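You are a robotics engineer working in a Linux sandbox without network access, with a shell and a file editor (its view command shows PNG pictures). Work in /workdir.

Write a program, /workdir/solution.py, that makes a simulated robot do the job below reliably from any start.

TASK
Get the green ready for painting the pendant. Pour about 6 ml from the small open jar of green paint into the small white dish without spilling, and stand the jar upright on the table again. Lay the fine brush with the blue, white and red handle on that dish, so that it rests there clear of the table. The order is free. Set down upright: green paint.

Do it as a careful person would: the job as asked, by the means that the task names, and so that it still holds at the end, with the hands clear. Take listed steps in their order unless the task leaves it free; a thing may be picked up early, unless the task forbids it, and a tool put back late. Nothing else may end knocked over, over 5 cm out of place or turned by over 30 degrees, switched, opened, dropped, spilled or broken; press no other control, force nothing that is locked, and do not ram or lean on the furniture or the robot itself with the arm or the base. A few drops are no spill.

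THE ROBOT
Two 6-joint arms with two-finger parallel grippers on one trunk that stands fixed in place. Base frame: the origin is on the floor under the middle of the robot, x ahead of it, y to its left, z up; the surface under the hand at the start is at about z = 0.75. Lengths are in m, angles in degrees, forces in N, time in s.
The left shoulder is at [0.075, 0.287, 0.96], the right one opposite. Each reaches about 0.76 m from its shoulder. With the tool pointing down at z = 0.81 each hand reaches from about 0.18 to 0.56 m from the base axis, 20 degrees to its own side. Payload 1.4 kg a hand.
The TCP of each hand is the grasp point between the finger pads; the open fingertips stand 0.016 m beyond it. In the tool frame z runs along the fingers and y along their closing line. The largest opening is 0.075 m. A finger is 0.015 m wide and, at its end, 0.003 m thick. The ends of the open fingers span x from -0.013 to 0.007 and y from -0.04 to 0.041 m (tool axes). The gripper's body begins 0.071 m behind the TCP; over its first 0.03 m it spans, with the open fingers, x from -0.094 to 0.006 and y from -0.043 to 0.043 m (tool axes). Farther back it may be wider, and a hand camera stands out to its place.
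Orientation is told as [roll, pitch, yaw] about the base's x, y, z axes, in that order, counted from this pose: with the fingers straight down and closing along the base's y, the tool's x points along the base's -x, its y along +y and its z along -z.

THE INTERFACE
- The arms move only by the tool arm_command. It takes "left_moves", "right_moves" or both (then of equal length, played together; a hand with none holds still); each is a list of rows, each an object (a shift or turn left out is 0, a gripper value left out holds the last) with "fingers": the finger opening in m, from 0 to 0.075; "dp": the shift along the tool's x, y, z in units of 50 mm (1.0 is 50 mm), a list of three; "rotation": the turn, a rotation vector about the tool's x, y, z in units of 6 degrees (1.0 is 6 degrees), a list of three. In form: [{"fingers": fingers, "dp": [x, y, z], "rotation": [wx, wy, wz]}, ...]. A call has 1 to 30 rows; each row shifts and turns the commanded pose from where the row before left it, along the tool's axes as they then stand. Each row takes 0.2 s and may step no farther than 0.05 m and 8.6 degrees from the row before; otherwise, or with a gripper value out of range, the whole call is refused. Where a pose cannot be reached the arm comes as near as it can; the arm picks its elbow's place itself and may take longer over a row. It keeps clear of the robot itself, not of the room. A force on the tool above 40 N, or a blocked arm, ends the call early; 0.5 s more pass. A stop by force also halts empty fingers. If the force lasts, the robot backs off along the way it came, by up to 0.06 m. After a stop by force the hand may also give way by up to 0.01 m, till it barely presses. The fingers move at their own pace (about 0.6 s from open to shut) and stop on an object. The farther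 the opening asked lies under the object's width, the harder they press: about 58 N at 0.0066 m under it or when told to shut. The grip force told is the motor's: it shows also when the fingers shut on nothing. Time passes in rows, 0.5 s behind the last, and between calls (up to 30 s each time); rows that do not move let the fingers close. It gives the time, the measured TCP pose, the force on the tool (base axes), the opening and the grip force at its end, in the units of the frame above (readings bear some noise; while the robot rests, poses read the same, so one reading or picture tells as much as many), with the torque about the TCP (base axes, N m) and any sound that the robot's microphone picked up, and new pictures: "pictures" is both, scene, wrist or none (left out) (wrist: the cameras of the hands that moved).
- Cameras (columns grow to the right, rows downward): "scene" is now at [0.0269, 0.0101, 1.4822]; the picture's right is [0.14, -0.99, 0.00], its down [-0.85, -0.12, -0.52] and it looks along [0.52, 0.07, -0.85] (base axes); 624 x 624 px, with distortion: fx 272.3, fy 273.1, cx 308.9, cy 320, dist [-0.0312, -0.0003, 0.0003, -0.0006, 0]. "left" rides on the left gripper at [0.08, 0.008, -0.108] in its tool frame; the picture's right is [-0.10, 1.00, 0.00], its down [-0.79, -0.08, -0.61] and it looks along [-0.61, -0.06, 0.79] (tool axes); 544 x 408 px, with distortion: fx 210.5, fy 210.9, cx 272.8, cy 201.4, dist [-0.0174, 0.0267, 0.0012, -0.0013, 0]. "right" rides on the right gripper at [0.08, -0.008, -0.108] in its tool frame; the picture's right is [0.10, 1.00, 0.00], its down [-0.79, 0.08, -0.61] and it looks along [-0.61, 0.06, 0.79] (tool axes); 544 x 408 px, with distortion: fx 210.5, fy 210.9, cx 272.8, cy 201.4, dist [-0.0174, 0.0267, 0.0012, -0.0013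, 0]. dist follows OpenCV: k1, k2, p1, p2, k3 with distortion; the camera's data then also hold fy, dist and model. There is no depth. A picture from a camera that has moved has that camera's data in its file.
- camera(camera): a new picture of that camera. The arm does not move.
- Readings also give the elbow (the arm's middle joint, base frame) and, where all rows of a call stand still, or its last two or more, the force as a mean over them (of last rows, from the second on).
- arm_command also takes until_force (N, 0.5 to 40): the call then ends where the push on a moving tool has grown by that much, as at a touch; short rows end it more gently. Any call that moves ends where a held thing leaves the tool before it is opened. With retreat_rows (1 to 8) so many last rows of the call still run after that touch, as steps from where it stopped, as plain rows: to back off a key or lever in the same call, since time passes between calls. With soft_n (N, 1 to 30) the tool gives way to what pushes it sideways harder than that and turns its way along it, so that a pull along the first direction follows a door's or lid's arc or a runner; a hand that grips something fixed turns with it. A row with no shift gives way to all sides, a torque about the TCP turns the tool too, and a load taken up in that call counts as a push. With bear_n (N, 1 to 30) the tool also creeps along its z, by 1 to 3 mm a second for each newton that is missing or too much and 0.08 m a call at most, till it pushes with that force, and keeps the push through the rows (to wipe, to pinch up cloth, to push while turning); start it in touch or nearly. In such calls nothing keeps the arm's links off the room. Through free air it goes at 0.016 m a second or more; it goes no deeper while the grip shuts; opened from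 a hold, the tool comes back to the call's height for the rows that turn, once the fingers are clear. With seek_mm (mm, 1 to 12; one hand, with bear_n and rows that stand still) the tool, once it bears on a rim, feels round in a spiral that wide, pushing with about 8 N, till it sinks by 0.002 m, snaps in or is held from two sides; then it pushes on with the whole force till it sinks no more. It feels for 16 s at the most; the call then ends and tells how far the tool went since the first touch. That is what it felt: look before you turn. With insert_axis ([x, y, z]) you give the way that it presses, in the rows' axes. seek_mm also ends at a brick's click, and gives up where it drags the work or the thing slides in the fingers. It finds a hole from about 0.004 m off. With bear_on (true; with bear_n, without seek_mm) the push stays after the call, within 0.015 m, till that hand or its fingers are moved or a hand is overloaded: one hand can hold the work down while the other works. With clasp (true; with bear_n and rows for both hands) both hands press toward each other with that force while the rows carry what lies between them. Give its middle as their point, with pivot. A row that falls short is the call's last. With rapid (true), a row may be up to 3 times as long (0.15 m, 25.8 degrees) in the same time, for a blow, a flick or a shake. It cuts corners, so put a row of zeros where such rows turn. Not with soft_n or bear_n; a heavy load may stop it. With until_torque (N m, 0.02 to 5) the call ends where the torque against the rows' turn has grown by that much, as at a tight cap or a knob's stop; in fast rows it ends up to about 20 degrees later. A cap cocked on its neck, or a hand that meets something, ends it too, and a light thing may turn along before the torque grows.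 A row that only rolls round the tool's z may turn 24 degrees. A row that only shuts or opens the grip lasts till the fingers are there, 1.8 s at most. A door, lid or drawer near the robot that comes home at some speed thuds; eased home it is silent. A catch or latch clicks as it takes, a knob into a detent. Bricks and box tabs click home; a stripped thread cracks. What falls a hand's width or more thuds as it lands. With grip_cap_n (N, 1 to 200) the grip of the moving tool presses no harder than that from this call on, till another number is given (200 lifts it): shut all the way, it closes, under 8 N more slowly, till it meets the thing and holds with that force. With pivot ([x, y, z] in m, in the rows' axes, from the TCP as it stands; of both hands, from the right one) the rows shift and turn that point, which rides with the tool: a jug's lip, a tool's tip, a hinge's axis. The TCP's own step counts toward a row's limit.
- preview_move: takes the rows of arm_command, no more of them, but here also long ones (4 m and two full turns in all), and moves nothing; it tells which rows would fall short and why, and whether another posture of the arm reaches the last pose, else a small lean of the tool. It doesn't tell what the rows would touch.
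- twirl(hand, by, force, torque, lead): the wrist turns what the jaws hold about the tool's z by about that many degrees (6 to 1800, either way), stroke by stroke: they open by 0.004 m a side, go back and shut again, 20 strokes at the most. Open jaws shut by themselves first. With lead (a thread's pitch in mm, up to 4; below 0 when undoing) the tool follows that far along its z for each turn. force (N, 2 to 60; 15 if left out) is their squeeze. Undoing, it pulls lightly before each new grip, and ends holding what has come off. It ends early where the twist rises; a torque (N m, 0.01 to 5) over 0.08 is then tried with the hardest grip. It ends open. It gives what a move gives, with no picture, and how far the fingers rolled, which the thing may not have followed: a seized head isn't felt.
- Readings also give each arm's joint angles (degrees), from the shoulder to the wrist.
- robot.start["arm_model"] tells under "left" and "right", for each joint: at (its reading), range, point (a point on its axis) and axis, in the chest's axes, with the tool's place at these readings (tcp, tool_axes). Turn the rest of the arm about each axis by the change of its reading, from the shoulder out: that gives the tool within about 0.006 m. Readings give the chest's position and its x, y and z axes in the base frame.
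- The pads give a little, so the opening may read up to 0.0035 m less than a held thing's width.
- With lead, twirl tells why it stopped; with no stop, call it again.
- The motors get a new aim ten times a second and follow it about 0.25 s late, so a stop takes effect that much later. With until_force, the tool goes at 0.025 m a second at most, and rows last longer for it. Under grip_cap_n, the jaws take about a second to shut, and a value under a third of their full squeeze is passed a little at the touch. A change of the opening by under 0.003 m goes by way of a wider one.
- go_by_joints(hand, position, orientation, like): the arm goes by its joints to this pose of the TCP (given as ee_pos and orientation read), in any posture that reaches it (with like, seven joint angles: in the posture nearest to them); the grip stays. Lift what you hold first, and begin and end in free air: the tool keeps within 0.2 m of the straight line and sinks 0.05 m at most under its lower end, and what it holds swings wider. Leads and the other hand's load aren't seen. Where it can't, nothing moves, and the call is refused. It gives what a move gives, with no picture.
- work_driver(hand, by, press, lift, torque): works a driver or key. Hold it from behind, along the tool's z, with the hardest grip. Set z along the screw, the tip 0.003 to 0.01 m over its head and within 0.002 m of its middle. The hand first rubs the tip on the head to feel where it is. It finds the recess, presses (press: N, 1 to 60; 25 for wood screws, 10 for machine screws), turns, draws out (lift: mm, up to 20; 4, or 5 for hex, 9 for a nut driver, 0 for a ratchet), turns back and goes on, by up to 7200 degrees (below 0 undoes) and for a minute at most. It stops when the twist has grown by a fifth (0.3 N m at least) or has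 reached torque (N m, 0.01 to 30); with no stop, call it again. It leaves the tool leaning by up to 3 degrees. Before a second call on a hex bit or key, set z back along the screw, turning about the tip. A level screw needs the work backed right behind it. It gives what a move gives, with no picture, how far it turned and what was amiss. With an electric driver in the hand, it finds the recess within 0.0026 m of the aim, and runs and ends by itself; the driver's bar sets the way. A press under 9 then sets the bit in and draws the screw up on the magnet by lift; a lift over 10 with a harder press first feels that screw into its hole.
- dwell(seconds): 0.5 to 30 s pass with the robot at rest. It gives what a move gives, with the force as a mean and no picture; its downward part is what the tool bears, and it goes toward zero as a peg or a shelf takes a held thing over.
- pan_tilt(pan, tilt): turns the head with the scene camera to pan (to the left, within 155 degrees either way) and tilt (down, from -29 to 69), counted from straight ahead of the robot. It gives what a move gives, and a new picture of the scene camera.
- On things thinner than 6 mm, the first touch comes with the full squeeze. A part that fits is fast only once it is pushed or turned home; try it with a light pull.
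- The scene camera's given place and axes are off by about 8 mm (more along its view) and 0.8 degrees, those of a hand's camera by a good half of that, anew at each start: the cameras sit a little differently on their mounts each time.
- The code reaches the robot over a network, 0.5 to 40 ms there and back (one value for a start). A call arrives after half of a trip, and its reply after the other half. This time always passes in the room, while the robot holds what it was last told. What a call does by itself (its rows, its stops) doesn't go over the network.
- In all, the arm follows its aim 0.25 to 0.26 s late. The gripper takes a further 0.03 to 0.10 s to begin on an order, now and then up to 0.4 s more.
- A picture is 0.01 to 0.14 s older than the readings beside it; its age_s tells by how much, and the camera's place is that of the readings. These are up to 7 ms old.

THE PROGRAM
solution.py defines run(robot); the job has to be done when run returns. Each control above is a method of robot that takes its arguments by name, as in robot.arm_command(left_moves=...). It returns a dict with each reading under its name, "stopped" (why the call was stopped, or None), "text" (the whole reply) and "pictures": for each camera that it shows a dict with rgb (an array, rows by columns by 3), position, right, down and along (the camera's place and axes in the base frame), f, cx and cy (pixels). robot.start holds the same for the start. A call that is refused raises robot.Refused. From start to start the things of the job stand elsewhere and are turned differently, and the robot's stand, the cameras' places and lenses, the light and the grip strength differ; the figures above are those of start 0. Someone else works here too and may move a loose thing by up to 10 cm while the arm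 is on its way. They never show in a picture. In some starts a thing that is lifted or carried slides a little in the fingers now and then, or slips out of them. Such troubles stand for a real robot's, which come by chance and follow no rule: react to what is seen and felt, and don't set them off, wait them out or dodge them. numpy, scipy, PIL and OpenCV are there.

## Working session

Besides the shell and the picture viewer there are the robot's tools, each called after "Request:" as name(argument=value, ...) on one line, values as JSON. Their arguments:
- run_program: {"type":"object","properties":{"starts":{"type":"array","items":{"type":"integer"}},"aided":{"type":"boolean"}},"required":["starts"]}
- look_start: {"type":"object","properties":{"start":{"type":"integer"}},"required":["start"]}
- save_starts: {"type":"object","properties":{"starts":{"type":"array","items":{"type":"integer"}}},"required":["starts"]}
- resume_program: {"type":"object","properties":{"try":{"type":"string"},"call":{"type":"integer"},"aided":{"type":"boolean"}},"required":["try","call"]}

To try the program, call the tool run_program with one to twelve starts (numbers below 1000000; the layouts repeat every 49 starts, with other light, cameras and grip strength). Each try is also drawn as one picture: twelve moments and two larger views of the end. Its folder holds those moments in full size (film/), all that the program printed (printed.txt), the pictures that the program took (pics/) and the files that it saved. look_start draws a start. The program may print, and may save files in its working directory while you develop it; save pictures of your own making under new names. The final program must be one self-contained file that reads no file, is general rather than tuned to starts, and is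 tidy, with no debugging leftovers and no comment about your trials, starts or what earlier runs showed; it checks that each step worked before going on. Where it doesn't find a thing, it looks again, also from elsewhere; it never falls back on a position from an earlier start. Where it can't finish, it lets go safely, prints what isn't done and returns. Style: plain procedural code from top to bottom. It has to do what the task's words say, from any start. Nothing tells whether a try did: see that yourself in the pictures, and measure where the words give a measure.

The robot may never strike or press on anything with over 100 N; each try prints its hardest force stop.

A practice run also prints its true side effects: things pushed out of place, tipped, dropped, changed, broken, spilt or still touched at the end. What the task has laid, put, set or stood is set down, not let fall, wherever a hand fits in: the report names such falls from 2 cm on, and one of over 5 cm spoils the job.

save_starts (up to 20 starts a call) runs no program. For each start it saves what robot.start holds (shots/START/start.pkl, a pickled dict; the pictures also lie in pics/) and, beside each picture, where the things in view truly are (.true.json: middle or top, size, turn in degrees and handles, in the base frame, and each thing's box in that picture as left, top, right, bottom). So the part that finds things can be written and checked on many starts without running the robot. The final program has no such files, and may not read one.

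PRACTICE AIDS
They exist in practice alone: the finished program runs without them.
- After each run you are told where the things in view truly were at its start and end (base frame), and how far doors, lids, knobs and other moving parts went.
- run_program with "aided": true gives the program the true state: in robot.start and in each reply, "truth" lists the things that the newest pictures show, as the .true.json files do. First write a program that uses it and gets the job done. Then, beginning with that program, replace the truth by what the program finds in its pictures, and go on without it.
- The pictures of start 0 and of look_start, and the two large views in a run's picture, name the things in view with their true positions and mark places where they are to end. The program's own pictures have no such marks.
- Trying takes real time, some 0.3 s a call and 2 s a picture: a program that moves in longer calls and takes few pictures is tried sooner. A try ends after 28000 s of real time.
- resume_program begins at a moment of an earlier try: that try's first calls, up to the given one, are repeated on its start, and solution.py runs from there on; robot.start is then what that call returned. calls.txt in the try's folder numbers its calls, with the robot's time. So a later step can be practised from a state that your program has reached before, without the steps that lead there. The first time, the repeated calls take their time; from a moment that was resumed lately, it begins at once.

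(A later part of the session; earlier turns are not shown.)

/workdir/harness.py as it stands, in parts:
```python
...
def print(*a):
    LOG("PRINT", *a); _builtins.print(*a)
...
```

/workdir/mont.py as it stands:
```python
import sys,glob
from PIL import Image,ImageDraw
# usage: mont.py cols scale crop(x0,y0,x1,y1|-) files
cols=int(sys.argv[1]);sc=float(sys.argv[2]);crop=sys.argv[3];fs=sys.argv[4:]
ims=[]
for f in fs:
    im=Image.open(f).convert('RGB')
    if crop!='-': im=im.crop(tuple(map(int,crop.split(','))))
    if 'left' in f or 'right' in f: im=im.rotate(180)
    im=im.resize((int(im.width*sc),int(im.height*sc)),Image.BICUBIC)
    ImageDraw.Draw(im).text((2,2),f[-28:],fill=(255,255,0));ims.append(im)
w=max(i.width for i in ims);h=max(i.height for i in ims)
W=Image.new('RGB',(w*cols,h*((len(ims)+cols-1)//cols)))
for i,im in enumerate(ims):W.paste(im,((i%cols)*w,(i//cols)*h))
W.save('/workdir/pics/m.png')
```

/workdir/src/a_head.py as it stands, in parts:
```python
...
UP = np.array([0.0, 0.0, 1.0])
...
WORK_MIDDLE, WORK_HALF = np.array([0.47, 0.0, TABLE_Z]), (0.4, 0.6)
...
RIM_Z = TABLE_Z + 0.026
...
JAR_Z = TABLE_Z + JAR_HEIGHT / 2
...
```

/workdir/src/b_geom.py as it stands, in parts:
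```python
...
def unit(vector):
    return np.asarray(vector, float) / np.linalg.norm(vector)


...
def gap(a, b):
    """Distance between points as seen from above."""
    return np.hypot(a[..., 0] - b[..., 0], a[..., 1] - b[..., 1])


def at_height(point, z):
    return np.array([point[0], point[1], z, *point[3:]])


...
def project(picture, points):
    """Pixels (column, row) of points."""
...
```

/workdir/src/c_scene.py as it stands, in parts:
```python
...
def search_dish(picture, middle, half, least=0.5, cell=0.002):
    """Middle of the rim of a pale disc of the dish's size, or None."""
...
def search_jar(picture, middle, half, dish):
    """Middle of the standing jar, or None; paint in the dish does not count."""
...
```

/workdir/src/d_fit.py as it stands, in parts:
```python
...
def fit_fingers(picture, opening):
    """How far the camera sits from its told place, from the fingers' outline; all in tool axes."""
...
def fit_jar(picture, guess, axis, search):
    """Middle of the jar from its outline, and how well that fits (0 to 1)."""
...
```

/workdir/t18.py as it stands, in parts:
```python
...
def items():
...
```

Request:
run_program(starts=[210,211,212,213,214,215,216,217,218,219,220,336])

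```text
start 210: the program ran to its end; ended at 207 s after 239 calls; force stops 0; side effects: none; picture: runs/051_start210/film.png
truly, at the start (base frame, m): green paint jar middle [0.418, -0.074, 0.768], turned 168.0 degrees; mixing dish middle [0.362, 0.174, 0.763], turned -21.0 degrees; work table top [0.715, 0.0, 0.75], turned -90.0 degrees; fine paint brush middle [0.213, -0.142, 0.753], turned -53.0 degrees; flat paint brush middle [0.455, 0.335, 0.754], turned -98.0 degrees; sponge middle [0.48, -0.5, 0.766]; wooden liner brush middle [0.465, -0.345, 0.753], turned 103.0 degrees; resin brush middle [0.488, 0.335, 0.753], turned -94.0 degrees; cotton bud middle [0.535, -0.36, 0.752], turned 70.0 degrees; cotton bud middle [0.558, -0.385, 0.752], turned 81.0 degrees; half-painted pendant middle [0.5, -0.001, 0.751], turned -90.0 degrees; necklace middle [0.572, -0.462, 0.752], turned -90.0 degrees; blue paint jar lid middle [0.575, -0.275, 0.785], turned -80.0 degrees; blue paint jar middle [0.575, -0.275, 0.768], turned -80.0 degrees; water glass middle [0.65, -0.365, 0.787], turned -90.0 degrees; orange paint jar lid middle [0.714, 0.203, 0.785], turned -124.0 degrees
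truly, at the end (base frame, m): green paint jar middle [0.424, -0.083, 0.768], turned 165.0 degrees; mixing dish middle [0.361, 0.173, 0.763], turned -24.0 degrees; work table top [0.715, 0.0, 0.75], turned -90.0 degrees; fine paint brush middle [0.365, 0.174, 0.778], turned -24.0 degrees; sponge middle [0.48, -0.5, 0.766]; wooden liner brush middle [0.465, -0.345, 0.753], turned 103.0 degrees; yellow pendant middle [0.53, 0.56, 0.805], turned -90.0 degrees; flat paint brush middle [0.455, 0.335, 0.754], turned -98.0 degrees; banding wheel middle [0.53, 0.56, 0.798], turned to -0.0 degrees (shut 0.0, open 360.0); resin brush middle [0.488, 0.335, 0.753], turned -94.0 degrees; cotton bud middle [0.535, -0.36, 0.752], turned 70.0 degrees; pencil middle [0.43, 0.62, 0.754], turned -86.0 degrees; cotton bud middle [0.558, -0.385, 0.752], turned 81.0 degrees; banding wheel base middle [0.53, 0.56, 0.768], turned -90.0 degrees; necklace middle [0.572, -0.462, 0.752], turned -90.0 degrees; blue paint jar lid middle [0.575, -0.275, 0.785], turned -80.0 degrees
truly, parts that move: banding wheel turns from 0 (shut) to 360 (open) degrees: -0 at the start, -0 to -0 on the way, -0 at the end

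start 211: the program ran to its end; ended at 161 s after 161 calls; force stops 0; side effects: none; picture: runs/051_start211/film.png
truly, at the start (base frame, m): green paint jar middle [0.598, 0.111, 0.768], turned 62.0 degrees; mixing dish middle [0.416, 0.124, 0.763], turned 84.0 degrees; work table top [0.715, 0.05, 0.75], turned -90.0 degrees; fine paint brush middle [0.396, -0.103, 0.753], turned 68.0 degrees; flat paint brush middle [0.455, 0.385, 0.754], turned -98.0 degrees; resin brush middle [0.488, 0.385, 0.753], turned -94.0 degrees; half-painted pendant middle [0.5, 0.049, 0.751], turned -90.0 degrees; green paint jar lid middle [0.552, -0.047, 0.755], turned -90.0 degrees; wooden liner brush middle [0.465, -0.295, 0.753], turned 103.0 degrees; blue paint jar lid middle [0.575, -0.225, 0.785], turned -80.0 degrees; blue paint jar middle [0.575, -0.225, 0.768], turned -80.0 degrees; cotton bud middle [0.535, -0.31, 0.752], turned 70.0 degrees; yellow paint jar lid middle [0.705, 0.178, 0.785], turned -68.0 degrees; orange paint jar lid middle [0.714, 0.253, 0.785], turned -124.0 degrees; yellow paint jar middle [0.705, 0.178, 0.768], turned -68.0 degrees
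truly, at the end (base frame, m): green paint jar middle [0.604, 0.104, 0.768], turned 62.0 degrees; mixing dish middle [0.416, 0.124, 0.763], turned 86.0 degrees; work table top [0.715, 0.05, 0.75], turned -90.0 degrees; fine paint brush middle [0.418, 0.122, 0.778], turned 123.0 degrees; sponge middle [0.48, -0.45, 0.766]; flat paint brush middle [0.455, 0.385, 0.754], turned -98.0 degrees; resin brush middle [0.488, 0.385, 0.753], turned -94.0 degrees; wooden liner brush middle [0.465, -0.295, 0.753], turned 103.0 degrees; yellow pendant middle [0.53, 0.61, 0.805], turned -90.0 degrees; banding wheel middle [0.53, 0.61, 0.798], turned to -0.0 degrees (shut 0.0, open 360.0); necklace middle [0.572, -0.412, 0.752], turned -90.0 degrees; cotton bud middle [0.535, -0.31, 0.752], turned 70.0 degrees; cotton bud middle [0.558, -0.335, 0.752], turned 81.0 degrees; banding wheel base middle [0.53, 0.61, 0.768], turned -90.0 degrees; pencil middle [0.43, 0.67, 0.754], turned -86.0 degrees; blue paint jar lid middle [0.575, -0.225, 0.785], turned -80.0 degrees
truly, parts that move: banding wheel turns from 0 (shut) to 360 (open) degrees: -0 at the start, -0 to -0 on the way, -0 at the end

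start 212: the program ran to its end; ended at 179 s after 188 calls; force stops 0; side effects: none; picture: runs/051_start212/film.png
truly, at the start (base frame, m): green paint jar middle [0.679, 0.03, 0.768], turned -176.0 degrees; mixing dish middle [0.299, 0.076, 0.763], turned -99.0 degrees; work table top [0.765, 0.05, 0.75], turned -90.0 degrees; fine paint brush middle [0.374, -0.081, 0.753], turned -127.0 degrees; wooden liner brush middle [0.515, -0.295, 0.753], turned 103.0 degrees; half-painted pendant middle [0.55, 0.048, 0.751], turned -90.0 degrees; green paint jar lid middle [0.602, -0.047, 0.755], turned -90.0 degrees; blue paint jar lid middle [0.625, -0.225, 0.785], turned -80.0 degrees; flat paint brush middle [0.505, 0.385, 0.754], turned -98.0 degrees; blue paint jar middle [0.625, -0.225, 0.768], turned -80.0 degrees; cotton bud middle [0.585, -0.31, 0.752], turned 70.0 degrees; resin brush middle [0.538, 0.385, 0.753], turned -94.0 degrees
truly, at the end (base frame, m): green paint jar middle [0.682, 0.021, 0.768], turned -176.0 degrees; mixing dish middle [0.298, 0.076, 0.763], turned -101.0 degrees; work table top [0.765, 0.05, 0.75], turned -90.0 degrees; fine paint brush middle [0.303, 0.079, 0.778], turned -63.0 degrees; flat paint brush middle [0.505, 0.385, 0.754], turned -98.0 degrees; sponge middle [0.53, -0.45, 0.766]; resin brush middle [0.538, 0.385, 0.753], turned -94.0 degrees; wooden liner brush middle [0.515, -0.295, 0.753], turned 103.0 degrees; yellow pendant middle [0.58, 0.61, 0.805], turned -90.0 degrees; banding wheel middle [0.58, 0.61, 0.798], turned to -0.0 degrees (shut 0.0, open 360.0); pencil middle [0.48, 0.67, 0.754], turned -86.0 degrees; banding wheel base middle [0.58, 0.61, 0.768], turned -90.0 degrees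; cotton bud middle [0.585, -0.31, 0.752], turned 70.0 degrees; necklace middle [0.622, -0.412, 0.752], turned -90.0 degrees; cotton bud middle [0.608, -0.335, 0.752], turned 81.0 degrees; blue paint jar lid middle [0.625, -0.225, 0.785], turned -80.0 degrees
truly, parts that move: banding wheel turns from 0 (shut) to 360 (open) degrees: -0 at the start, -0 to -0 on the way, -0 at the end

start 213: the program ran to its end; ended at 194 s after 209 calls; force stops 0; side effects: none; picture: runs/051_start213/film.png
truly, at the start (base frame, m): green paint jar middle [0.632, 0.036, 0.768], turned -93.0 degrees; mixing dish middle [0.255, 0.1, 0.763], turned 154.0 degrees; work table top [0.715, 0.1, 0.75], turned -90.0 degrees; fine paint brush middle [0.285, -0.09, 0.753], turned 134.0 degrees; wooden liner brush middle [0.465, -0.245, 0.753], turned 103.0 degrees; half-painted pendant middle [0.5, 0.099, 0.751], turned -90.0 degrees; green paint jar lid middle [0.552, 0.003, 0.755], turned -90.0 degrees; blue paint jar lid middle [0.575, -0.175, 0.785], turned -80.0 degrees; blue paint jar middle [0.575, -0.175, 0.768], turned -80.0 degrees; cotton bud middle [0.535, -0.26, 0.752], turned 70.0 degrees; flat paint brush middle [0.455, 0.435, 0.754], turned -98.0 degrees; resin brush middle [0.488, 0.435, 0.753], turned -94.0 degrees; cotton bud middle [0.558, -0.285, 0.752], turned 81.0 degrees
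truly, at the end (base frame, m): green paint jar middle [0.635, 0.036, 0.768], turned -93.0 degrees; mixing dish middle [0.255, 0.1, 0.763], turned 154.0 degrees; work table top [0.715, 0.1, 0.75], turned -90.0 degrees; fine paint brush middle [0.249, 0.1, 0.778], turned 159.0 degrees; flat paint brush middle [0.455, 0.435, 0.754], turned -98.0 degrees; resin brush middle [0.488, 0.435, 0.753], turned -94.0 degrees; sponge middle [0.48, -0.4, 0.766]; wooden liner brush middle [0.465, -0.245, 0.753], turned 103.0 degrees; banding wheel middle [0.53, 0.66, 0.798], turned to -0.0 degrees (shut 0.0, open 360.0); necklace middle [0.572, -0.362, 0.752], turned -90.0 degrees; cotton bud middle [0.535, -0.26, 0.752], turned 70.0 degrees; cotton bud middle [0.558, -0.285, 0.752], turned 81.0 degrees; banding wheel base middle [0.53, 0.66, 0.768], turned -90.0 degrees; pencil middle [0.43, 0.72, 0.754], turned -86.0 degrees; square pendant blank middle [0.65, 0.51, 0.752], turned -84.0 degrees; hair dryer switch middle [0.69, -0.474, 0.792], slid to -0.0 (shut 0.0, open 0.024)
truly, parts that move: banding wheel turns from 0 (shut) to 360 (open) degrees: -0 at the start, -0 to -0 on the way, -0 at the end; hair dryer switch slides from 0 (shut) to 24 (open) mm: -0 at the start, -0 to -0 on the way, -0 at the end
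Setback: the brush is not where it was expected

start 214: the program ran to its end; ended at 179 s after 189 calls; force stops 0; side effects: none; picture: runs/051_start214/film.png
truly, at the start (base frame, m): green paint jar middle [0.457, -0.13, 0.768], turned -132.0 degrees; mixing dish middle [0.47, 0.128, 0.763], turned -78.0 degrees; work table top [0.715, 0.0, 0.75], turned -90.0 degrees; fine paint brush middle [0.371, 0.041, 0.753], turned 110.0 degrees; flat paint brush middle [0.455, 0.335, 0.754], turned -98.0 degrees; resin brush middle [0.488, 0.335, 0.753], turned -94.0 degrees; sponge middle [0.48, -0.5, 0.766]; wooden liner brush middle [0.465, -0.345, 0.753], turned 103.0 degrees; half-painted pendant middle [0.5, -0.001, 0.751], turned -90.0 degrees; cotton bud middle [0.535, -0.36, 0.752], turned 70.0 degrees; cotton bud middle [0.558, -0.385, 0.752], turned 81.0 degrees; necklace middle [0.572, -0.462, 0.752], turned -90.0 degrees; blue paint jar lid middle [0.575, -0.275, 0.785], turned -80.0 degrees; blue paint jar middle [0.575, -0.275, 0.768], turned -80.0 degrees; yellow pendant middle [0.53, 0.56, 0.805], turned -90.0 degrees; banding wheel middle [0.53, 0.56, 0.798], turned to -0.0 degrees (shut 0.0, open 360.0)
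truly, at the end (base frame, m): green paint jar middle [0.464, -0.132, 0.768], turned -131.0 degrees; mixing dish middle [0.47, 0.128, 0.763], turned -77.0 degrees; work table top [0.715, 0.0, 0.75], turned -90.0 degrees; fine paint brush middle [0.473, 0.131, 0.778], turned 97.0 degrees; sponge middle [0.48, -0.5, 0.766]; flat paint brush middle [0.455, 0.335, 0.754], turned -98.0 degrees; yellow pendant middle [0.53, 0.56, 0.805], turned -90.0 degrees; wooden liner brush middle [0.465, -0.345, 0.753], turned 103.0 degrees; banding wheel middle [0.53, 0.56, 0.798], turned to -0.0 degrees (shut 0.0, open 360.0); resin brush middle [0.488, 0.335, 0.753], turned -94.0 degrees; pencil middle [0.43, 0.62, 0.754], turned -86.0 degrees; banding wheel base middle [0.53, 0.56, 0.768], turned -90.0 degrees; cotton bud middle [0.535, -0.36, 0.752], turned 70.0 degrees; cotton bud middle [0.558, -0.385, 0.752], turned 81.0 degrees; necklace middle [0.572, -0.462, 0.752], turned -90.0 degrees; blue paint jar lid middle [0.575, -0.275, 0.785], turned -80.0 degrees
truly, parts that move: banding wheel turns from 0 (shut) to 360 (open) degrees: -0 at the start, -0 to -0 on the way, -0 at the end

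start 215: the program ran to its end; ended at 221 s after 258 calls; force stops 0; side effects: none; picture: runs/051_start215/film.png
truly, at the start (base frame, m): green paint jar middle [0.65, 0.075, 0.768], turned -17.0 degrees; mixing dish middle [0.308, 0.102, 0.763], turned 117.0 degrees; work table top [0.715, 0.05, 0.75], turned -90.0 degrees; fine paint brush middle [0.204, -0.109, 0.753], turned 78.0 degrees; sponge middle [0.48, -0.45, 0.766]; flat paint brush middle [0.455, 0.385, 0.754], turned -98.0 degrees; wooden liner brush middle [0.465, -0.295, 0.753], turned 103.0 degrees; resin brush middle [0.488, 0.385, 0.753], turned -94.0 degrees; half-painted pendant middle [0.5, 0.049, 0.751], turned -90.0 degrees; cotton bud middle [0.535, -0.31, 0.752], turned 70.0 degrees; necklace middle [0.572, -0.412, 0.752], turned -90.0 degrees; cotton bud middle [0.558, -0.335, 0.752], turned 81.0 degrees; blue paint jar lid middle [0.575, -0.225, 0.785], turned -80.0 degrees; blue paint jar middle [0.575, -0.225, 0.768], turned -80.0 degrees; green paint jar lid middle [0.552, -0.047, 0.755], turned -90.0 degrees; yellow paint jar lid middle [0.705, 0.178, 0.785], turned -68.0 degrees
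truly, at the end (base frame, m): green paint jar middle [0.638, 0.083, 0.768], turned -12.0 degrees; mixing dish middle [0.308, 0.102, 0.763], turned 116.0 degrees; work table top [0.715, 0.05, 0.75], turned -90.0 degrees; fine paint brush middle [0.308, 0.1, 0.778], turned -28.0 degrees; sponge middle [0.48, -0.45, 0.766]; flat paint brush middle [0.455, 0.385, 0.754], turned -98.0 degrees; resin brush middle [0.488, 0.385, 0.753], turned -94.0 degrees; wooden liner brush middle [0.465, -0.295, 0.753], turned 103.0 degrees; yellow pendant middle [0.53, 0.61, 0.805], turned -90.0 degrees; banding wheel middle [0.53, 0.61, 0.798], turned to -0.0 degrees (shut 0.0, open 360.0); necklace middle [0.572, -0.412, 0.752], turned -90.0 degrees; cotton bud middle [0.535, -0.31, 0.752], turned 70.0 degrees; cotton bud middle [0.558, -0.335, 0.752], turned 81.0 degrees; pencil middle [0.43, 0.67, 0.754], turned -86.0 degrees; banding wheel base middle [0.53, 0.61, 0.768], turned -90.0 degrees; blue paint jar lid middle [0.575, -0.225, 0.785], turned -80.0 degrees
truly, parts that move: banding wheel turns from 0 (shut) to 360 (open) degrees: -0 at the start, -0 to -0 on the way, -0 at the end

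start 216: the program ran to its end; ended at 195 s after 199 calls; force stops 0; side effects: none; picture: runs/051_start216/film.png
truly, at the start (base frame, m): green paint jar middle [0.635, 0.009, 0.768], turned -28.0 degrees; mixing dish middle [0.335, 0.137, 0.763], turned -37.0 degrees; work table top [0.715, 0.05, 0.75], turned -90.0 degrees; fine paint brush middle [0.281, -0.086, 0.753], turned -2.0 degrees; flat paint brush middle [0.455, 0.385, 0.754], turned -98.0 degrees; resin brush middle [0.488, 0.385, 0.753], turned -94.0 degrees; half-painted pendant middle [0.5, 0.049, 0.751], turned -90.0 degrees; green paint jar lid middle [0.552, -0.047, 0.755], turned -90.0 degrees; wooden liner brush middle [0.465, -0.295, 0.753], turned 103.0 degrees; blue paint jar lid middle [0.575, -0.225, 0.785], turned -80.0 degrees; blue paint jar middle [0.575, -0.225, 0.768], turned -80.0 degrees; cotton bud middle [0.535, -0.31, 0.752], turned 70.0 degrees; yellow paint jar lid middle [0.705, 0.178, 0.785], turned -68.0 degrees; orange paint jar lid middle [0.714, 0.253, 0.785], turned -124.0 degrees; cotton bud middle [0.558, -0.335, 0.752], turned 81.0 degrees; red and white earring middle [0.647, -0.124, 0.751], turned 122.0 degrees
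truly, at the end (base frame, m): green paint jar middle [0.639, 0.0, 0.768], turned -30.0 degrees; mixing dish middle [0.335, 0.137, 0.763], turned -38.0 degrees; work table top [0.715, 0.05, 0.75], turned -90.0 degrees; fine paint brush middle [0.339, 0.135, 0.778], turned 24.0 degrees; sponge middle [0.48, -0.45, 0.766]; flat paint brush middle [0.455, 0.385, 0.754], turned -98.0 degrees; wooden liner brush middle [0.465, -0.295, 0.753], turned 103.0 degrees; resin brush middle [0.488, 0.385, 0.753], turned -94.0 degrees; yellow pendant middle [0.53, 0.61, 0.805], turned -90.0 degrees; cotton bud middle [0.535, -0.31, 0.752], turned 70.0 degrees; necklace middle [0.572, -0.412, 0.752], turned -90.0 degrees; banding wheel middle [0.53, 0.61, 0.798], turned to -0.0 degrees (shut 0.0, open 360.0); cotton bud middle [0.558, -0.335, 0.752], turned 81.0 degrees; pencil middle [0.43, 0.67, 0.754], turned -86.0 degrees; banding wheel base middle [0.53, 0.61, 0.768], turned -90.0 degrees; blue paint jar lid middle [0.575, -0.225, 0.785], turned -80.0 degrees
truly, parts that move: banding wheel turns from 0 (shut) to 360 (open) degrees: -0 at the start, -0 to -0 on the way, -0 at the end
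Setback: the brush is not where it was expected

start 217: the program ran to its end; ended at 222 s after 296 calls; force stops 0; side effects: none; picture: runs/051_start217/film.png
truly, at the start (base frame, m): green paint jar middle [0.654, -0.093, 0.768], turned 28.0 degrees; mixing dish middle [0.39, 0.247, 0.763], turned 88.0 degrees; work table top [0.765, 0.05, 0.75], turned -90.0 degrees; fine paint brush middle [0.312, -0.143, 0.753], turned -38.0 degrees; sponge middle [0.53, -0.45, 0.766]; wooden liner brush middle [0.515, -0.295, 0.753], turned 103.0 degrees; flat paint brush middle [0.505, 0.385, 0.754], turned -98.0 degrees; resin brush middle [0.538, 0.385, 0.753], turned -94.0 degrees; half-painted pendant middle [0.55, 0.048, 0.751], turned -90.0 degrees; cotton bud middle [0.585, -0.31, 0.752], turned 70.0 degrees; cotton bud middle [0.608, -0.335, 0.752], turned 81.0 degrees; necklace middle [0.622, -0.412, 0.752], turned -90.0 degrees; blue paint jar lid middle [0.625, -0.225, 0.785], turned -80.0 degrees; blue paint jar middle [0.625, -0.225, 0.768], turned -80.0 degrees
truly, at the end (base frame, m): green paint jar middle [0.639, 0.101, 0.768], turned 66.0 degrees; mixing dish middle [0.39, 0.247, 0.763], turned 90.0 degrees; work table top [0.765, 0.05, 0.75], turned -90.0 degrees; fine paint brush middle [0.388, 0.253, 0.778], turned -21.0 degrees; sponge middle [0.53, -0.45, 0.766]; flat paint brush middle [0.505, 0.385, 0.754], turned -98.0 degrees; wooden liner brush middle [0.515, -0.295, 0.753], turned 103.0 degrees; resin brush middle [0.538, 0.385, 0.753], turned -94.0 degrees; yellow pendant middle [0.58, 0.61, 0.805], turned -90.0 degrees; banding wheel middle [0.58, 0.61, 0.798], turned to -0.0 degrees (shut 0.0, open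 360.0); cotton bud middle [0.585, -0.31, 0.752], turned 70.0 degrees; necklace middle [0.622, -0.412, 0.752], turned -90.0 degrees; pencil middle [0.48, 0.67, 0.754], turned -86.0 degrees; cotton bud middle [0.608, -0.335, 0.752], turned 81.0 degrees; banding wheel base middle [0.58, 0.61, 0.768], turned -90.0 degrees; blue paint jar lid middle [0.625, -0.225, 0.785], turned -80.0 degrees
truly, parts that move: banding wheel turns from 0 (shut) to 360 (open) degrees: -0 at the start, -0 to -0 on the way, -0 at the end

start 218: the program ran to its end; ended at 193 s after 187 calls; force stops 0; side effects: none; picture: runs/051_start218/film.png
truly, at the start (base frame, m): green paint jar middle [0.417, -0.203, 0.768], turned 49.0 degrees; mixing dish middle [0.315, 0.028, 0.763], turned -95.0 degrees; work table top [0.665, -0.05, 0.75], turned -90.0 degrees; fine paint brush middle [0.292, -0.174, 0.753], turned 39.0 degrees; blue paint jar lid middle [0.525, -0.325, 0.785], turned -80.0 degrees; wooden liner brush middle [0.415, -0.395, 0.753], turned 103.0 degrees; blue paint jar middle [0.525, -0.325, 0.768], turned -80.0 degrees; green paint jar lid middle [0.502, -0.147, 0.755], turned -90.0 degrees; cotton bud middle [0.485, -0.41, 0.752], turned 70.0 degrees; half-painted pendant middle [0.45, -0.051, 0.751], turned -90.0 degrees; flat paint brush middle [0.405, 0.285, 0.754], turned -98.0 degrees; resin brush middle [0.438, 0.285, 0.753], turned -94.0 degrees; cotton bud middle [0.508, -0.435, 0.752], turned 81.0 degrees; red and white earring middle [0.597, -0.224, 0.751], turned 122.0 degrees; water glass middle [0.6, -0.415, 0.787], turned -90.0 degrees; sponge middle [0.43, -0.55, 0.766]
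truly, at the end (base frame, m): green paint jar middle [0.426, -0.206, 0.768], turned 49.0 degrees; mixing dish middle [0.315, 0.028, 0.763], turned -94.0 degrees; work table top [0.665, -0.05, 0.75], turned -90.0 degrees; fine paint brush middle [0.31, 0.035, 0.778], turned -5.0 degrees; yellow pendant middle [0.48, 0.51, 0.805], turned -90.0 degrees; banding wheel middle [0.48, 0.51, 0.798], turned to -0.0 degrees (shut 0.0, open 360.0); wooden liner brush middle [0.415, -0.395, 0.753], turned 103.0 degrees; sponge middle [0.43, -0.55, 0.766]; pencil middle [0.38, 0.57, 0.754], turned -86.0 degrees; banding wheel base middle [0.48, 0.51, 0.768], turned -90.0 degrees; cotton bud middle [0.485, -0.41, 0.752], turned 70.0 degrees; flat paint brush middle [0.405, 0.285, 0.754], turned -98.0 degrees; cotton bud middle [0.508, -0.435, 0.752], turned 81.0 degrees; blue paint jar lid middle [0.525, -0.325, 0.785], turned -80.0 degrees; resin brush middle [0.438, 0.285, 0.753], turned -94.0 degrees; necklace middle [0.522, -0.512, 0.752], turned -90.0 degrees
truly, parts that move: banding wheel turns from 0 (shut) to 360 (open) degrees: -0 at the start, -0 to -0 on the way, -0 at the end
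Setback: the brush is not where it was expected

start 219: the program ran to its end; ended at 222 s after 236 calls; force stops 0; side effects: none; picture: runs/051_start219/film.png
truly, at the start (base frame, m): green paint jar middle [0.44, -0.143, 0.768], turned 100.0 degrees; mixing dish middle [0.35, 0.08, 0.763], turned 129.0 degrees; work table top [0.715, 0.0, 0.75], turned -90.0 degrees; fine paint brush middle [0.219, -0.102, 0.753], turned -98.0 degrees; sponge middle [0.48, -0.5, 0.766]; wooden liner brush middle [0.465, -0.345, 0.753], turned 103.0 degrees; flat paint brush middle [0.455, 0.335, 0.754], turned -98.0 degrees; resin brush middle [0.488, 0.335, 0.753], turned -94.0 degrees; half-painted pendant middle [0.5, -0.001, 0.751], turned -90.0 degrees; cotton bud middle [0.535, -0.36, 0.752], turned 70.0 degrees; cotton bud middle [0.558, -0.385, 0.752], turned 81.0 degrees; necklace middle [0.572, -0.462, 0.752], turned -90.0 degrees; blue paint jar lid middle [0.575, -0.275, 0.785], turned -80.0 degrees; blue paint jar middle [0.575, -0.275, 0.768], turned -80.0 degrees; green paint jar lid middle [0.552, -0.097, 0.755], turned -90.0 degrees; water glass middle [0.65, -0.365, 0.787], turned -90.0 degrees
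truly, at the end (base frame, m): green paint jar middle [0.442, -0.147, 0.768], turned 101.0 degrees; mixing dish middle [0.35, 0.08, 0.763], turned 128.0 degrees; work table top [0.715, 0.0, 0.75], turned -90.0 degrees; fine paint brush middle [0.36, 0.079, 0.778], turned -33.0 degrees; flat paint brush middle [0.455, 0.335, 0.754], turned -98.0 degrees; sponge middle [0.48, -0.5, 0.766]; resin brush middle [0.488, 0.335, 0.753], turned -94.0 degrees; yellow pendant middle [0.53, 0.56, 0.805], turned -90.0 degrees; banding wheel middle [0.53, 0.56, 0.798], turned to -0.0 degrees (shut 0.0, open 360.0); wooden liner brush middle [0.465, -0.345, 0.753], turned 103.0 degrees; pencil middle [0.43, 0.62, 0.754], turned -86.0 degrees; banding wheel base middle [0.53, 0.56, 0.768], turned -90.0 degrees; cotton bud middle [0.535, -0.36, 0.752], turned 70.0 degrees; cotton bud middle [0.558, -0.385, 0.752], turned 81.0 degrees; necklace middle [0.572, -0.462, 0.752], turned -90.0 degrees; blue paint jar lid middle [0.575, -0.275, 0.785], turned -80.0 degrees
truly, parts that move: banding wheel turns from 0 (shut) to 360 (open) degrees: -0 at the start, -0 to -0 on the way, -0 at the end
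Setback: the jar is not standing where it was expected
Setback: the jar is not standing where it was expected
Setback: the jar is not standing where it was expected

start 220: the program ran to its end; ended at 157 s after 175 calls; force stops 0; side effects: none; picture: runs/051_start220/film.png
truly, at the start (base frame, m): green paint jar middle [0.42, -0.121, 0.768], turned -162.0 degrees; mixing dish middle [0.251, 0.118, 0.763], turned -76.0 degrees; work table top [0.665, 0.0, 0.75], turned -90.0 degrees; fine paint brush middle [0.217, -0.104, 0.753], turned -141.0 degrees; sponge middle [0.43, -0.5, 0.766]; wooden liner brush middle [0.415, -0.345, 0.753], turned 103.0 degrees; flat paint brush middle [0.405, 0.335, 0.754], turned -98.0 degrees; cotton bud middle [0.485, -0.36, 0.752], turned 70.0 degrees; half-painted pendant middle [0.45, -0.001, 0.751], turned -90.0 degrees; resin brush middle [0.438, 0.335, 0.753], turned -94.0 degrees; cotton bud middle [0.508, -0.385, 0.752], turned 81.0 degrees; necklace middle [0.522, -0.462, 0.752], turned -90.0 degrees; blue paint jar lid middle [0.525, -0.275, 0.785], turned -80.0 degrees; blue paint jar middle [0.525, -0.275, 0.768], turned -80.0 degrees; water glass middle [0.6, -0.365, 0.787], turned -90.0 degrees; green paint jar lid middle [0.502, -0.097, 0.755], turned -90.0 degrees
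truly, at the end (base frame, m): green paint jar middle [0.429, -0.122, 0.768], turned -161.0 degrees; mixing dish middle [0.251, 0.117, 0.763], turned -78.0 degrees; work table top [0.665, 0.0, 0.75], turned -90.0 degrees; fine paint brush middle [0.244, 0.122, 0.778], turned 157.0 degrees; sponge middle [0.43, -0.5, 0.766]; wooden liner brush middle [0.415, -0.345, 0.753], turned 103.0 degrees; yellow pendant middle [0.48, 0.56, 0.805], turned -90.0 degrees; banding wheel middle [0.48, 0.56, 0.798], turned to -0.0 degrees (shut 0.0, open 360.0); flat paint brush middle [0.405, 0.335, 0.754], turned -98.0 degrees; cotton bud middle [0.485, -0.36, 0.752], turned 70.0 degrees; resin brush middle [0.438, 0.335, 0.753], turned -94.0 degrees; cotton bud middle [0.508, -0.385, 0.752], turned 81.0 degrees; necklace middle [0.522, -0.462, 0.752], turned -90.0 degrees; banding wheel base middle [0.48, 0.56, 0.768], turned -90.0 degrees; pencil middle [0.38, 0.62, 0.754], turned -86.0 degrees; blue paint jar lid middle [0.525, -0.275, 0.785], turned -80.0 degrees
truly, parts that move: banding wheel turns from 0 (shut) to 360 (open) degrees: -0 at the start, -0 to -0 on the way, -0 at the end

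start 336: the program ran to its end; ended at 196 s after 195 calls; force stops 0; side effects: none; picture: runs/051_start336/film.png
truly, at the start (base frame, m): green paint jar middle [0.313, -0.371, 0.768], turned 81.0 degrees; mixing dish middle [0.225, -0.134, 0.763], turned -159.0 degrees; work table top [0.541, -0.47, 0.75], turned -135.0 degrees; fine paint brush middle [0.204, -0.344, 0.753], turned 46.0 degrees; green paint jar lid middle [0.357, -0.424, 0.755], turned -135.0 degrees; half-painted pendant middle [0.388, -0.319, 0.751], turned -135.0 degrees; blue paint jar lid middle [0.248, -0.566, 0.785], turned -125.0 degrees; blue paint jar middle [0.248, -0.566, 0.768], turned -125.0 degrees; red and white earring middle [0.37, -0.545, 0.751], turned 77.0 degrees; wooden liner brush middle [0.12, -0.537, 0.753], turned 58.0 degrees; cotton bud middle [0.159, -0.597, 0.752], turned 25.0 degrees; red and green earring middle [0.362, -0.611, 0.751], turned -115.0 degrees; flat paint brush middle [0.594, -0.049, 0.754], turned -143.0 degrees; cotton bud middle [0.158, -0.631, 0.752], turned 36.0 degrees; daisy pendant middle [0.481, -0.559, 0.751], turned -160.0 degrees; water glass middle [0.237, -0.682, 0.787], turned -135.0 degrees
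truly, at the end (base frame, m): green paint jar middle [0.32, -0.374, 0.768], turned 83.0 degrees; mixing dish middle [0.225, -0.134, 0.763], turned -161.0 degrees; work table top [0.541, -0.47, 0.75], turned -135.0 degrees; fine paint brush middle [0.227, -0.128, 0.778], turned 81.0 degrees; green paint jar lid middle [0.357, -0.424, 0.755], turned -135.0 degrees; blue paint jar lid middle [0.248, -0.566, 0.785], turned -125.0 degrees; half-painted pendant middle [0.388, -0.319, 0.751], turned -135.0 degrees; red and white earring middle [0.37, -0.545, 0.751], turned 77.0 degrees; blue paint jar middle [0.248, -0.566, 0.768], turned -125.0 degrees; red and green earring middle [0.362, -0.611, 0.751], turned -115.0 degrees; daisy pendant middle [0.481, -0.559, 0.751], turned -160.0 degrees; white paint jar lid middle [0.585, -0.436, 0.785], turned -143.0 degrees; white paint jar middle [0.585, -0.436, 0.768], turned -143.0 degrees; wooden bangle middle [0.398, -0.663, 0.758], turned -135.0 degrees; cotton bud middle [0.159, -0.597, 0.752], turned 25.0 degrees; water glass middle [0.237, -0.682, 0.787], turned -135.0 degrees
```

```bash
cd /workdir; ls runs/051_start219 runs/051_start219/pics | head -120 | tr '\n' ' '; echo; cut -c1-140 runs/051_start219/calls.txt | grep -v preview | head -70; cat $(ls runs/051_start219/pics/*.json | sed -n 8p)
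```

```text
runs/051_start219: calls.txt film film.png pics printed.txt solution.py  runs/051_start219/pics: 000_left.json 000_left.png 000_right.json 000_right.png 000_scene.json 000_scene.png 002_left.json 002_left.png 005_right.json 005_right.png 006_scene.json 006_scene.png 026_left.json 026_left.png 031_scene.json 031_scene.png 051_left.json 051_left.png 056_scene.json 056_scene.png 076_left.json 076_left.png 081_scene.json 081_scene.png 101_left.json 101_left.png 111_left.json 111_left.png 116_left.json 116_left.png 122_left.json 122_left.png 125_left.json 125_left.png 127_left.json 127_left.png 130_left.json 130_left.png 132_left.json 132_left.png 139_left.json 139_left.png 143_left.json 143_left.png 152_left.json 152_left.png 156_left.json 156_left.png 158_left.json 158_left.png 161_left.json 161_left.png 163_left.json 163_left.png 181_left.json 181_left.png 183_scene.json 183_scene.png 208_right.json 208_right.png 214_right.json 214_right.png 216_right.json 216_right.png 236_right.json 236_right.png 238_right.json 238_right.png 257_right.json 257_right.png 
1 2.2 s arm_command
2 2.9 s arm_command
3 5.3 s arm_command
4 6.0 s arm_command
5 7.2 s pan_tilt
22 9.5 s arm_command
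23 14.4 s arm_command
24 15.1 s arm_command
25 17.3 s arm_command
26 21.4 s arm_command
27 22.6 s arm_command
28 23.6 s pan_tilt
45 25.8 s arm_command
46 30.9 s arm_command
47 31.7 s arm_command
48 33.9 s arm_command
49 38.1 s arm_command
50 39.2 s arm_command
51 40.2 s pan_tilt
68 42.4 s arm_command
69 47.4 s arm_command
70 48.1 s arm_command
71 50.1 s arm_command
72 54.0 s arm_command
73 55.2 s arm_command
74 56.2 s pan_tilt
91 58.4 s arm_command
92 63.7 s arm_command
93 64.5 s arm_command
102 68.0 s arm_command
103 68.7 s arm_command
106 72.3 s arm_command
107 73.1 s arm_command
109 75.1 s arm_command
111 77.7 s arm_command
112 78.4 s arm_command
113 81.0 s arm_command
114 81.7 s arm_command
115 84.2 s arm_command
116 84.9 s arm_command
117 87.3 s arm_command
118 88.0 s arm_command
119 90.0 s arm_command
120 90.8 s arm_command
124 97.3 s arm_command
125 99.0 s arm_command
126 99.8 s arm_command
128 102.9 s arm_command
129 103.6 s arm_command
131 109.9 s arm_command
132 115.4 s dwell
133 119.0 s arm_command
134 122.5 s dwell
135 124.2 s arm_command
136 125.0 s arm_command
137 132.2 s arm_command
138 134.1 s arm_command
139 134.8 s arm_command
140 137.3 s arm_command
141 138.1 s arm_command
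142 140.5 s arm_command
143 141.2 s arm_command
144 143.4 s arm_command
145 144.2 s arm_command
146 145.4 s arm_command
147 146.1 s arm_command
148 146.9 s arm_command
149 147.6 s arm_command
150 148.3 s arm_command
151 149.1 s arm_command
{"position": [0.0258, -0.0002, 1.4804], "right": [-0.0026, -1.0, 0.0], "down": [-0.867, 0.0022, -0.4984], "along": [0.4984, -0.0013, -0.867], "f": 352.1, "cx": 308.9, "cy": 320.0, "fy": 353.2, "dist": [-0.0312, -0.0003, 0.0003, -0.0006, 0], "model": "radial", "age_s": 0.029}
```

```bash
cd /workdir; p=runs/051_start219/pics; python mont.py 2 1 - $p/026_left.png $p/051_left.png $p/076_left.png $p/101_left.png; cat dev.py
```

```text
import json,pickle,sys,time,glob
DEBUG={}
def LOG(*a):pass
def TRUTH(n):pass
for _f in sorted(glob.glob('/workdir/src/[a-y]_*.py')): exec(compile(open(_f).read(),_f,'exec'))
np.set_printoptions(precision=1,suppress=True,linewidth=170)
def L(f): return pickle.load(open(glob.glob(f)[0],'rb'))
def rpose(r,h):
    return np.array(r[h+'_ee_pos']),Rotation.from_euler('xyz',r[h+'_orientation'],degrees=True).as_matrix()@TOOL_DOWN
def intool(r,h):
    p,R=rpose(r,h);P=dict(r['pictures'][h]);P['position']=R.T@(P['position']-p)
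    for k in ['right','down','along']:P[k]=R.T@P[k]
    return P
def rays(P,uv):
    x=cv2.undistortPoints(np.array(uv,float).reshape(-1,1,2),np.array([[P['f'],0,P['cx']],[0,P['fy'],P['cy']],[0,0,1]]),P['dist'])[:,0]
    return np.c_[x,np.ones(len(x))]@np.array([P['right'],P['down'],P['along']])
def tile(ims,cols,name='/workdir/pics/m.png'):
    h=max(i.shape[0] for i in ims);w=max(i.shape[1] for i in ims)
    W=np.zeros((h*((len(ims)+cols-1)//cols),w*cols,3),np.uint8)
    for i,im in enumerate(ims):W[(i//cols)*h:(i//cols)*h+im.shape[0],(i%cols)*w:(i%cols)*w+im.shape[1]]=im
    cv2.imwrite(name,W[...,::-1])
import re
def cases(runs,key):
    """(name, calibrated picture, pose, reply, logged vector, log line) for each log line starting with key"""
    for d in sorted(glob.glob('/workdir/runs/'+runs)):
        sh={};n=None
        for l in open(d+'/log.txt'):
            m=re.match(r'camera (\w+) \[(.*?)\]',l)
            if m: sh[m[1]]=np.array(m[2].split(),float)
            m=re.match(r'\s+#(\d+) t=\S+ ([lr])P',l)
            if m: n=int(m[1]);h={'l':'left','r':'right'}[m[2]]
            if l.startswith(key):
                r=L(f'{d}/c{n:03d}_{h}.pkl');P=dict(r['pictures'][h]);o=r[h+'_orientation'];pose=np.array([*r[h+'_ee_pos'],o[2],-o[1],o[0]])
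                P['position']=P['position']+axes_of(pose)@sh[h];r['hand']=h
                m=re.search(r'\[([-\d.e ]+)\]',l)
                yield d.split('/')[-1].replace('_start','_')+'#%d'%n,P,pose,r,m and np.array(m[1].split(),float),l
def truth(r,n): return [t for t in r['truth'] if t['name']==n][0]
def crop_outline(P,out,name,half=45,sc=3):
    c=out.mean(0).round().astype(int);im=cv2.getRectSubPix(P['rgb'],(2*half+1,2*half+1),tuple(map(float,c)))
    im=cv2.resize(np.clip(im*1.4,0,255).astype(np.uint8),None,fx=sc,fy=sc,interpolation=cv2.INTER_CUBIC)
    cv2.polylines(im,[np.round(((out-c+half+.5)*sc-.5)*16).astype(np.int32)],True,(255,0,0),1,cv2.LINE_AA,4)
    im=im[::-1,::-1].copy();cv2.putText(im,name,(2,12),0,0.45,(255,255,0));return im
```

View /workdir/pics/m.png

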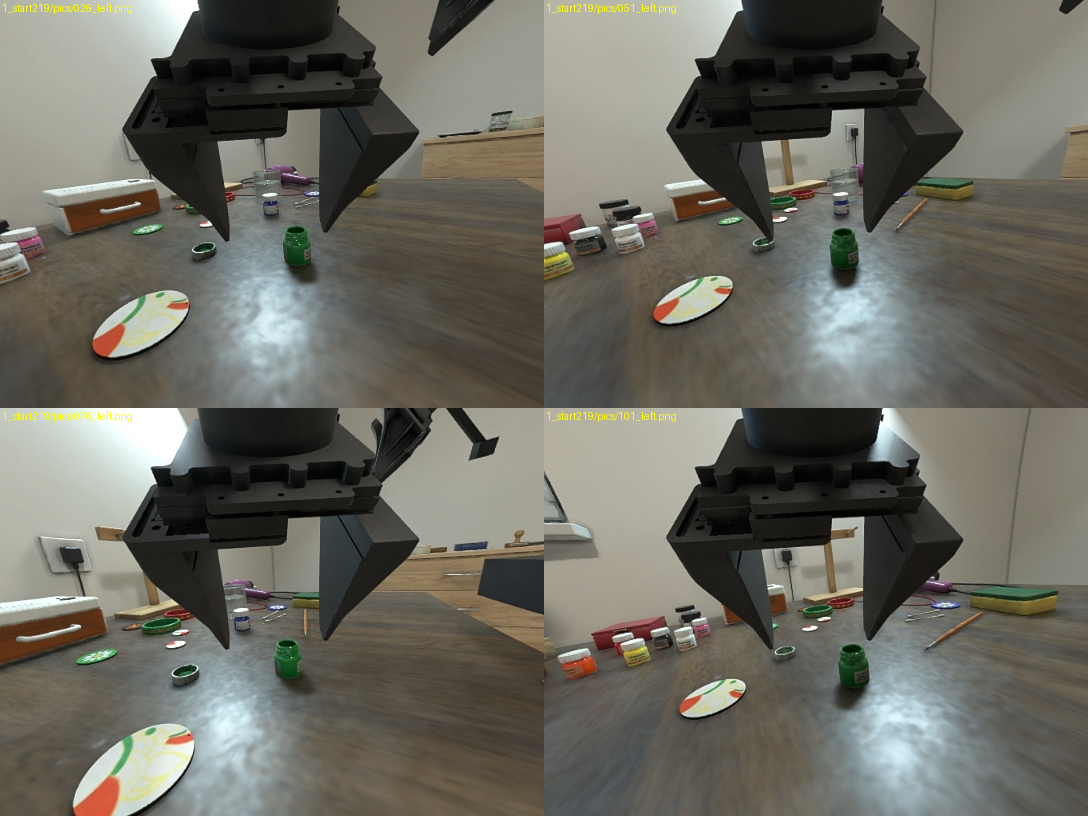

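```bash
cd /workdir; cat > t29.py <<'E'
from dev import *
np.set_printoptions(precision=4)
def P(f):
    d={k:(np.array(v) if isinstance(v,list) else v) for k,v in json.load(open(f+'.json')).items()}
    d['rgb']=cv2.imread(f+'.png')[...,::-1].copy();return d
p='runs/051_start219/pics/'
for s,w in (('006','026'),('031','051'),('056','076'),('081','101')):
    S=P(p+s+'_scene');d=search_dish(S,at_height(WORK_MIDDLE,RIM_Z),WORK_HALF);j=search_jar(S,WORK_MIDDLE,WORK_HALF,d)
    W=P(p+w+'_left');print(d,j,project(W,j),fit_jar(W,j,UP,0.036),fit_jar(W,j,UP,0.06))
E
python t29.py
```

```text
[0.346 0.084 0.776] [ 0.439  -0.132   0.7685] [268.7025 129.6472] (array([ 0.4287, -0.1624,  0.7949]), np.float64(0.8046321144457751)) (array([ 0.4286, -0.1623,  0.7949]), np.float64(0.8340760225107066))
[0.346 0.084 0.776] [ 0.439  -0.132   0.7685] [275.1669 129.9057] (array([ 0.4267, -0.167 ,  0.794 ]), np.float64(0.8397435068733681)) (array([ 0.4267, -0.1671,  0.7939]), np.float64(0.85986399007609))
[0.346 0.084 0.776] [ 0.439  -0.132   0.7685] [268.9999 124.0797] (array([ 0.4311, -0.1582,  0.7945]), np.float64(0.7920152899294932)) (array([ 0.4306, -0.157 ,  0.7949]), np.float64(0.8273575313871997))
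[0.346 0.084 0.776] [ 0.439  -0.132   0.7685] [272.8139 125.2931] (array([ 0.4252, -0.1706,  0.7918]), np.float64(0.816727333361134)) (array([ 0.4251, -0.1705,  0.7919]), np.float64(0.8354350866045491))
```

```bash
cd /workdir; cat >> t29.py <<'E'
W=P(p+'002_left');R=np.array([W['right'],W['down'],W['along']])
C=np.array([unit([-0.0998,0.995,0]),unit([-0.79,-0.08,-0.61]),unit([-0.61,-0.06,0.79])])
W.update(position=np.array([0.08,0.008,-0.108]),right=C[0],down=C[1],along=C[2]);sh,q=fit_fingers(W,0.075);print('shift',sh,q)
for w in ('026','051','076','101'):
    W=P(p+w+'_left');R=np.array([W['right'],W['down'],W['along']]);W['position']=W['position']+R.T@C@sh
    jj,q=fit_jar(W,j,UP,0.036);print(jj,jj[2]-JAR_Z,q,(project(W,jj)-project(W,j))/W['f']*np.linalg.norm(j-W['position']))
    for extra in (0.006,0.012,0.018,0.024): print('   extra',extra,fit_jar(W,j+extra*W['down'],UP,0.036))
out=[]
for f in sorted(glob.glob('runs/0[2345]*_start*/log.txt')):
    j=None
    for l in open(f):
        if l.startswith('search_jar') and '[' in l: j=np.array(re.search(r'\[(.*?)\]',l)[1].split(),float)
        if l.startswith('fit_jar') and j is not None:
            m=re.search(r'\[(.*?)\] (\S+)',l);k=np.array(m[1].split(),float)
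            if float(m[2])>.45: out.append((round((k[2]-JAR_Z)*1000),round(gap(k,j)*1000),float(m[2]),f[5:-8]))
            j=None
out.sort();print(len(out),out[:8],out[-8:],sorted(out,key=lambda o:o[2])[:6],sep='\n')
E
python t29.py | tail -n +5
```

```text
shift [-0.0024  0.0034 -0.0048] 0.652770459651947
[ 0.4306 -0.1597  0.7999] 0.031378895446465105 0.8116831543605841 [-0.0208  0.0396]
   extra 0.006 (array([ 0.4302, -0.159 ,  0.8001]), np.float64(0.8003728628648992))
   extra 0.012 (array([ 0.4304, -0.1592,  0.8   ]), np.float64(0.7927217668983924))
   extra 0.018 (array([ 0.43  , -0.1587,  0.8002]), np.float64(0.7917951312142141))
   extra 0.024 (array([ 0.4299, -0.1585,  0.8002]), np.float64(0.7921649060345024))
[ 0.4275 -0.1636  0.7989] 0.030425980366322602 0.8397618680076546 [-0.0313  0.0364]
   extra 0.006 (array([ 0.4274, -0.1634,  0.799 ]), np.float64(0.8364129890624037))
   extra 0.012 (array([ 0.4272, -0.1632,  0.7991]), np.float64(0.8356814867311775))
   extra 0.018 (array([ 0.4271, -0.163 ,  0.7992]), np.float64(0.835528820968444))
   extra 0.024 (array([ 0.4274, -0.1634,  0.799 ]), np.float64(0.8352337475035626))
[ 0.433  -0.1544  0.7999] 0.03138585041602249 0.8047685173669432 [-0.011   0.0402]
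   extra 0.006 (array([ 0.4332, -0.1551,  0.7997]), np.float64(0.7902338798076102))
   extra 0.012 (array([ 0.4331, -0.1545,  0.7998]), np.float64(0.7852430189393461))
   extra 0.018 (array([ 0.433 , -0.1541,  0.8   ]), np.float64(0.784054448456675))
   extra 0.024 (array([ 0.433 , -0.1543,  0.7999]), np.float64(0.7842138358092352))
[ 0.4248 -0.1668  0.797 ] 0.02848397175087436 0.8204192629778976 [-0.0392  0.0311]
   extra 0.006 (array([ 0.4248, -0.1668,  0.797 ]), np.float64(0.8177716453888083))
   extra 0.012 (array([ 0.4248, -0.1668,  0.7969]), np.float64(0.8179827459469695))
   extra 0.018 (array([ 0.4249, -0.1668,  0.7969]), np.float64(0.817609241501051))
   extra 0.024 (array([ 0.4249, -0.1669,  0.7969]), np.float64(0.8182423570564343))
173
[(-25, 17, 0.7641, '039_start129'), (-20, 15, 0.7965, '025_start31'), (-15, 24, 0.6959, '036_start77'), (-15, 24, 0.7061, '050_start77'), (-14, 18, 0.8066, '036_start52'), (-13, 8, 0.8998, '021_start2'), (-13, 10, 0.8136, '025_start28'), (-13, 12, 0.8016, '022_start28')]
[(21, 23, 0.6233, '050_start66'), (21, 24, 0.7244, '039_start128'), (22, 13, 0.8347, '022_start6'), (23, 21, 0.788, '039_start104'), (24, 36, 0.5894, '049_start163'), (24, 39, 0.5426, '028_start38'), (27, 22, 0.8302, '028_start23'), (28, 20, 0.8455, '030_start23')]
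[(5, 5, 0.5285, '039_start114'), (24, 39, 0.5426, '028_start38'), (7, 13, 0.5483, '030_start38'), (20, 28, 0.5835, '022_start17'), (24, 36, 0.5894, '049_start163'), (15, 13, 0.5974, '039_start119')]
```

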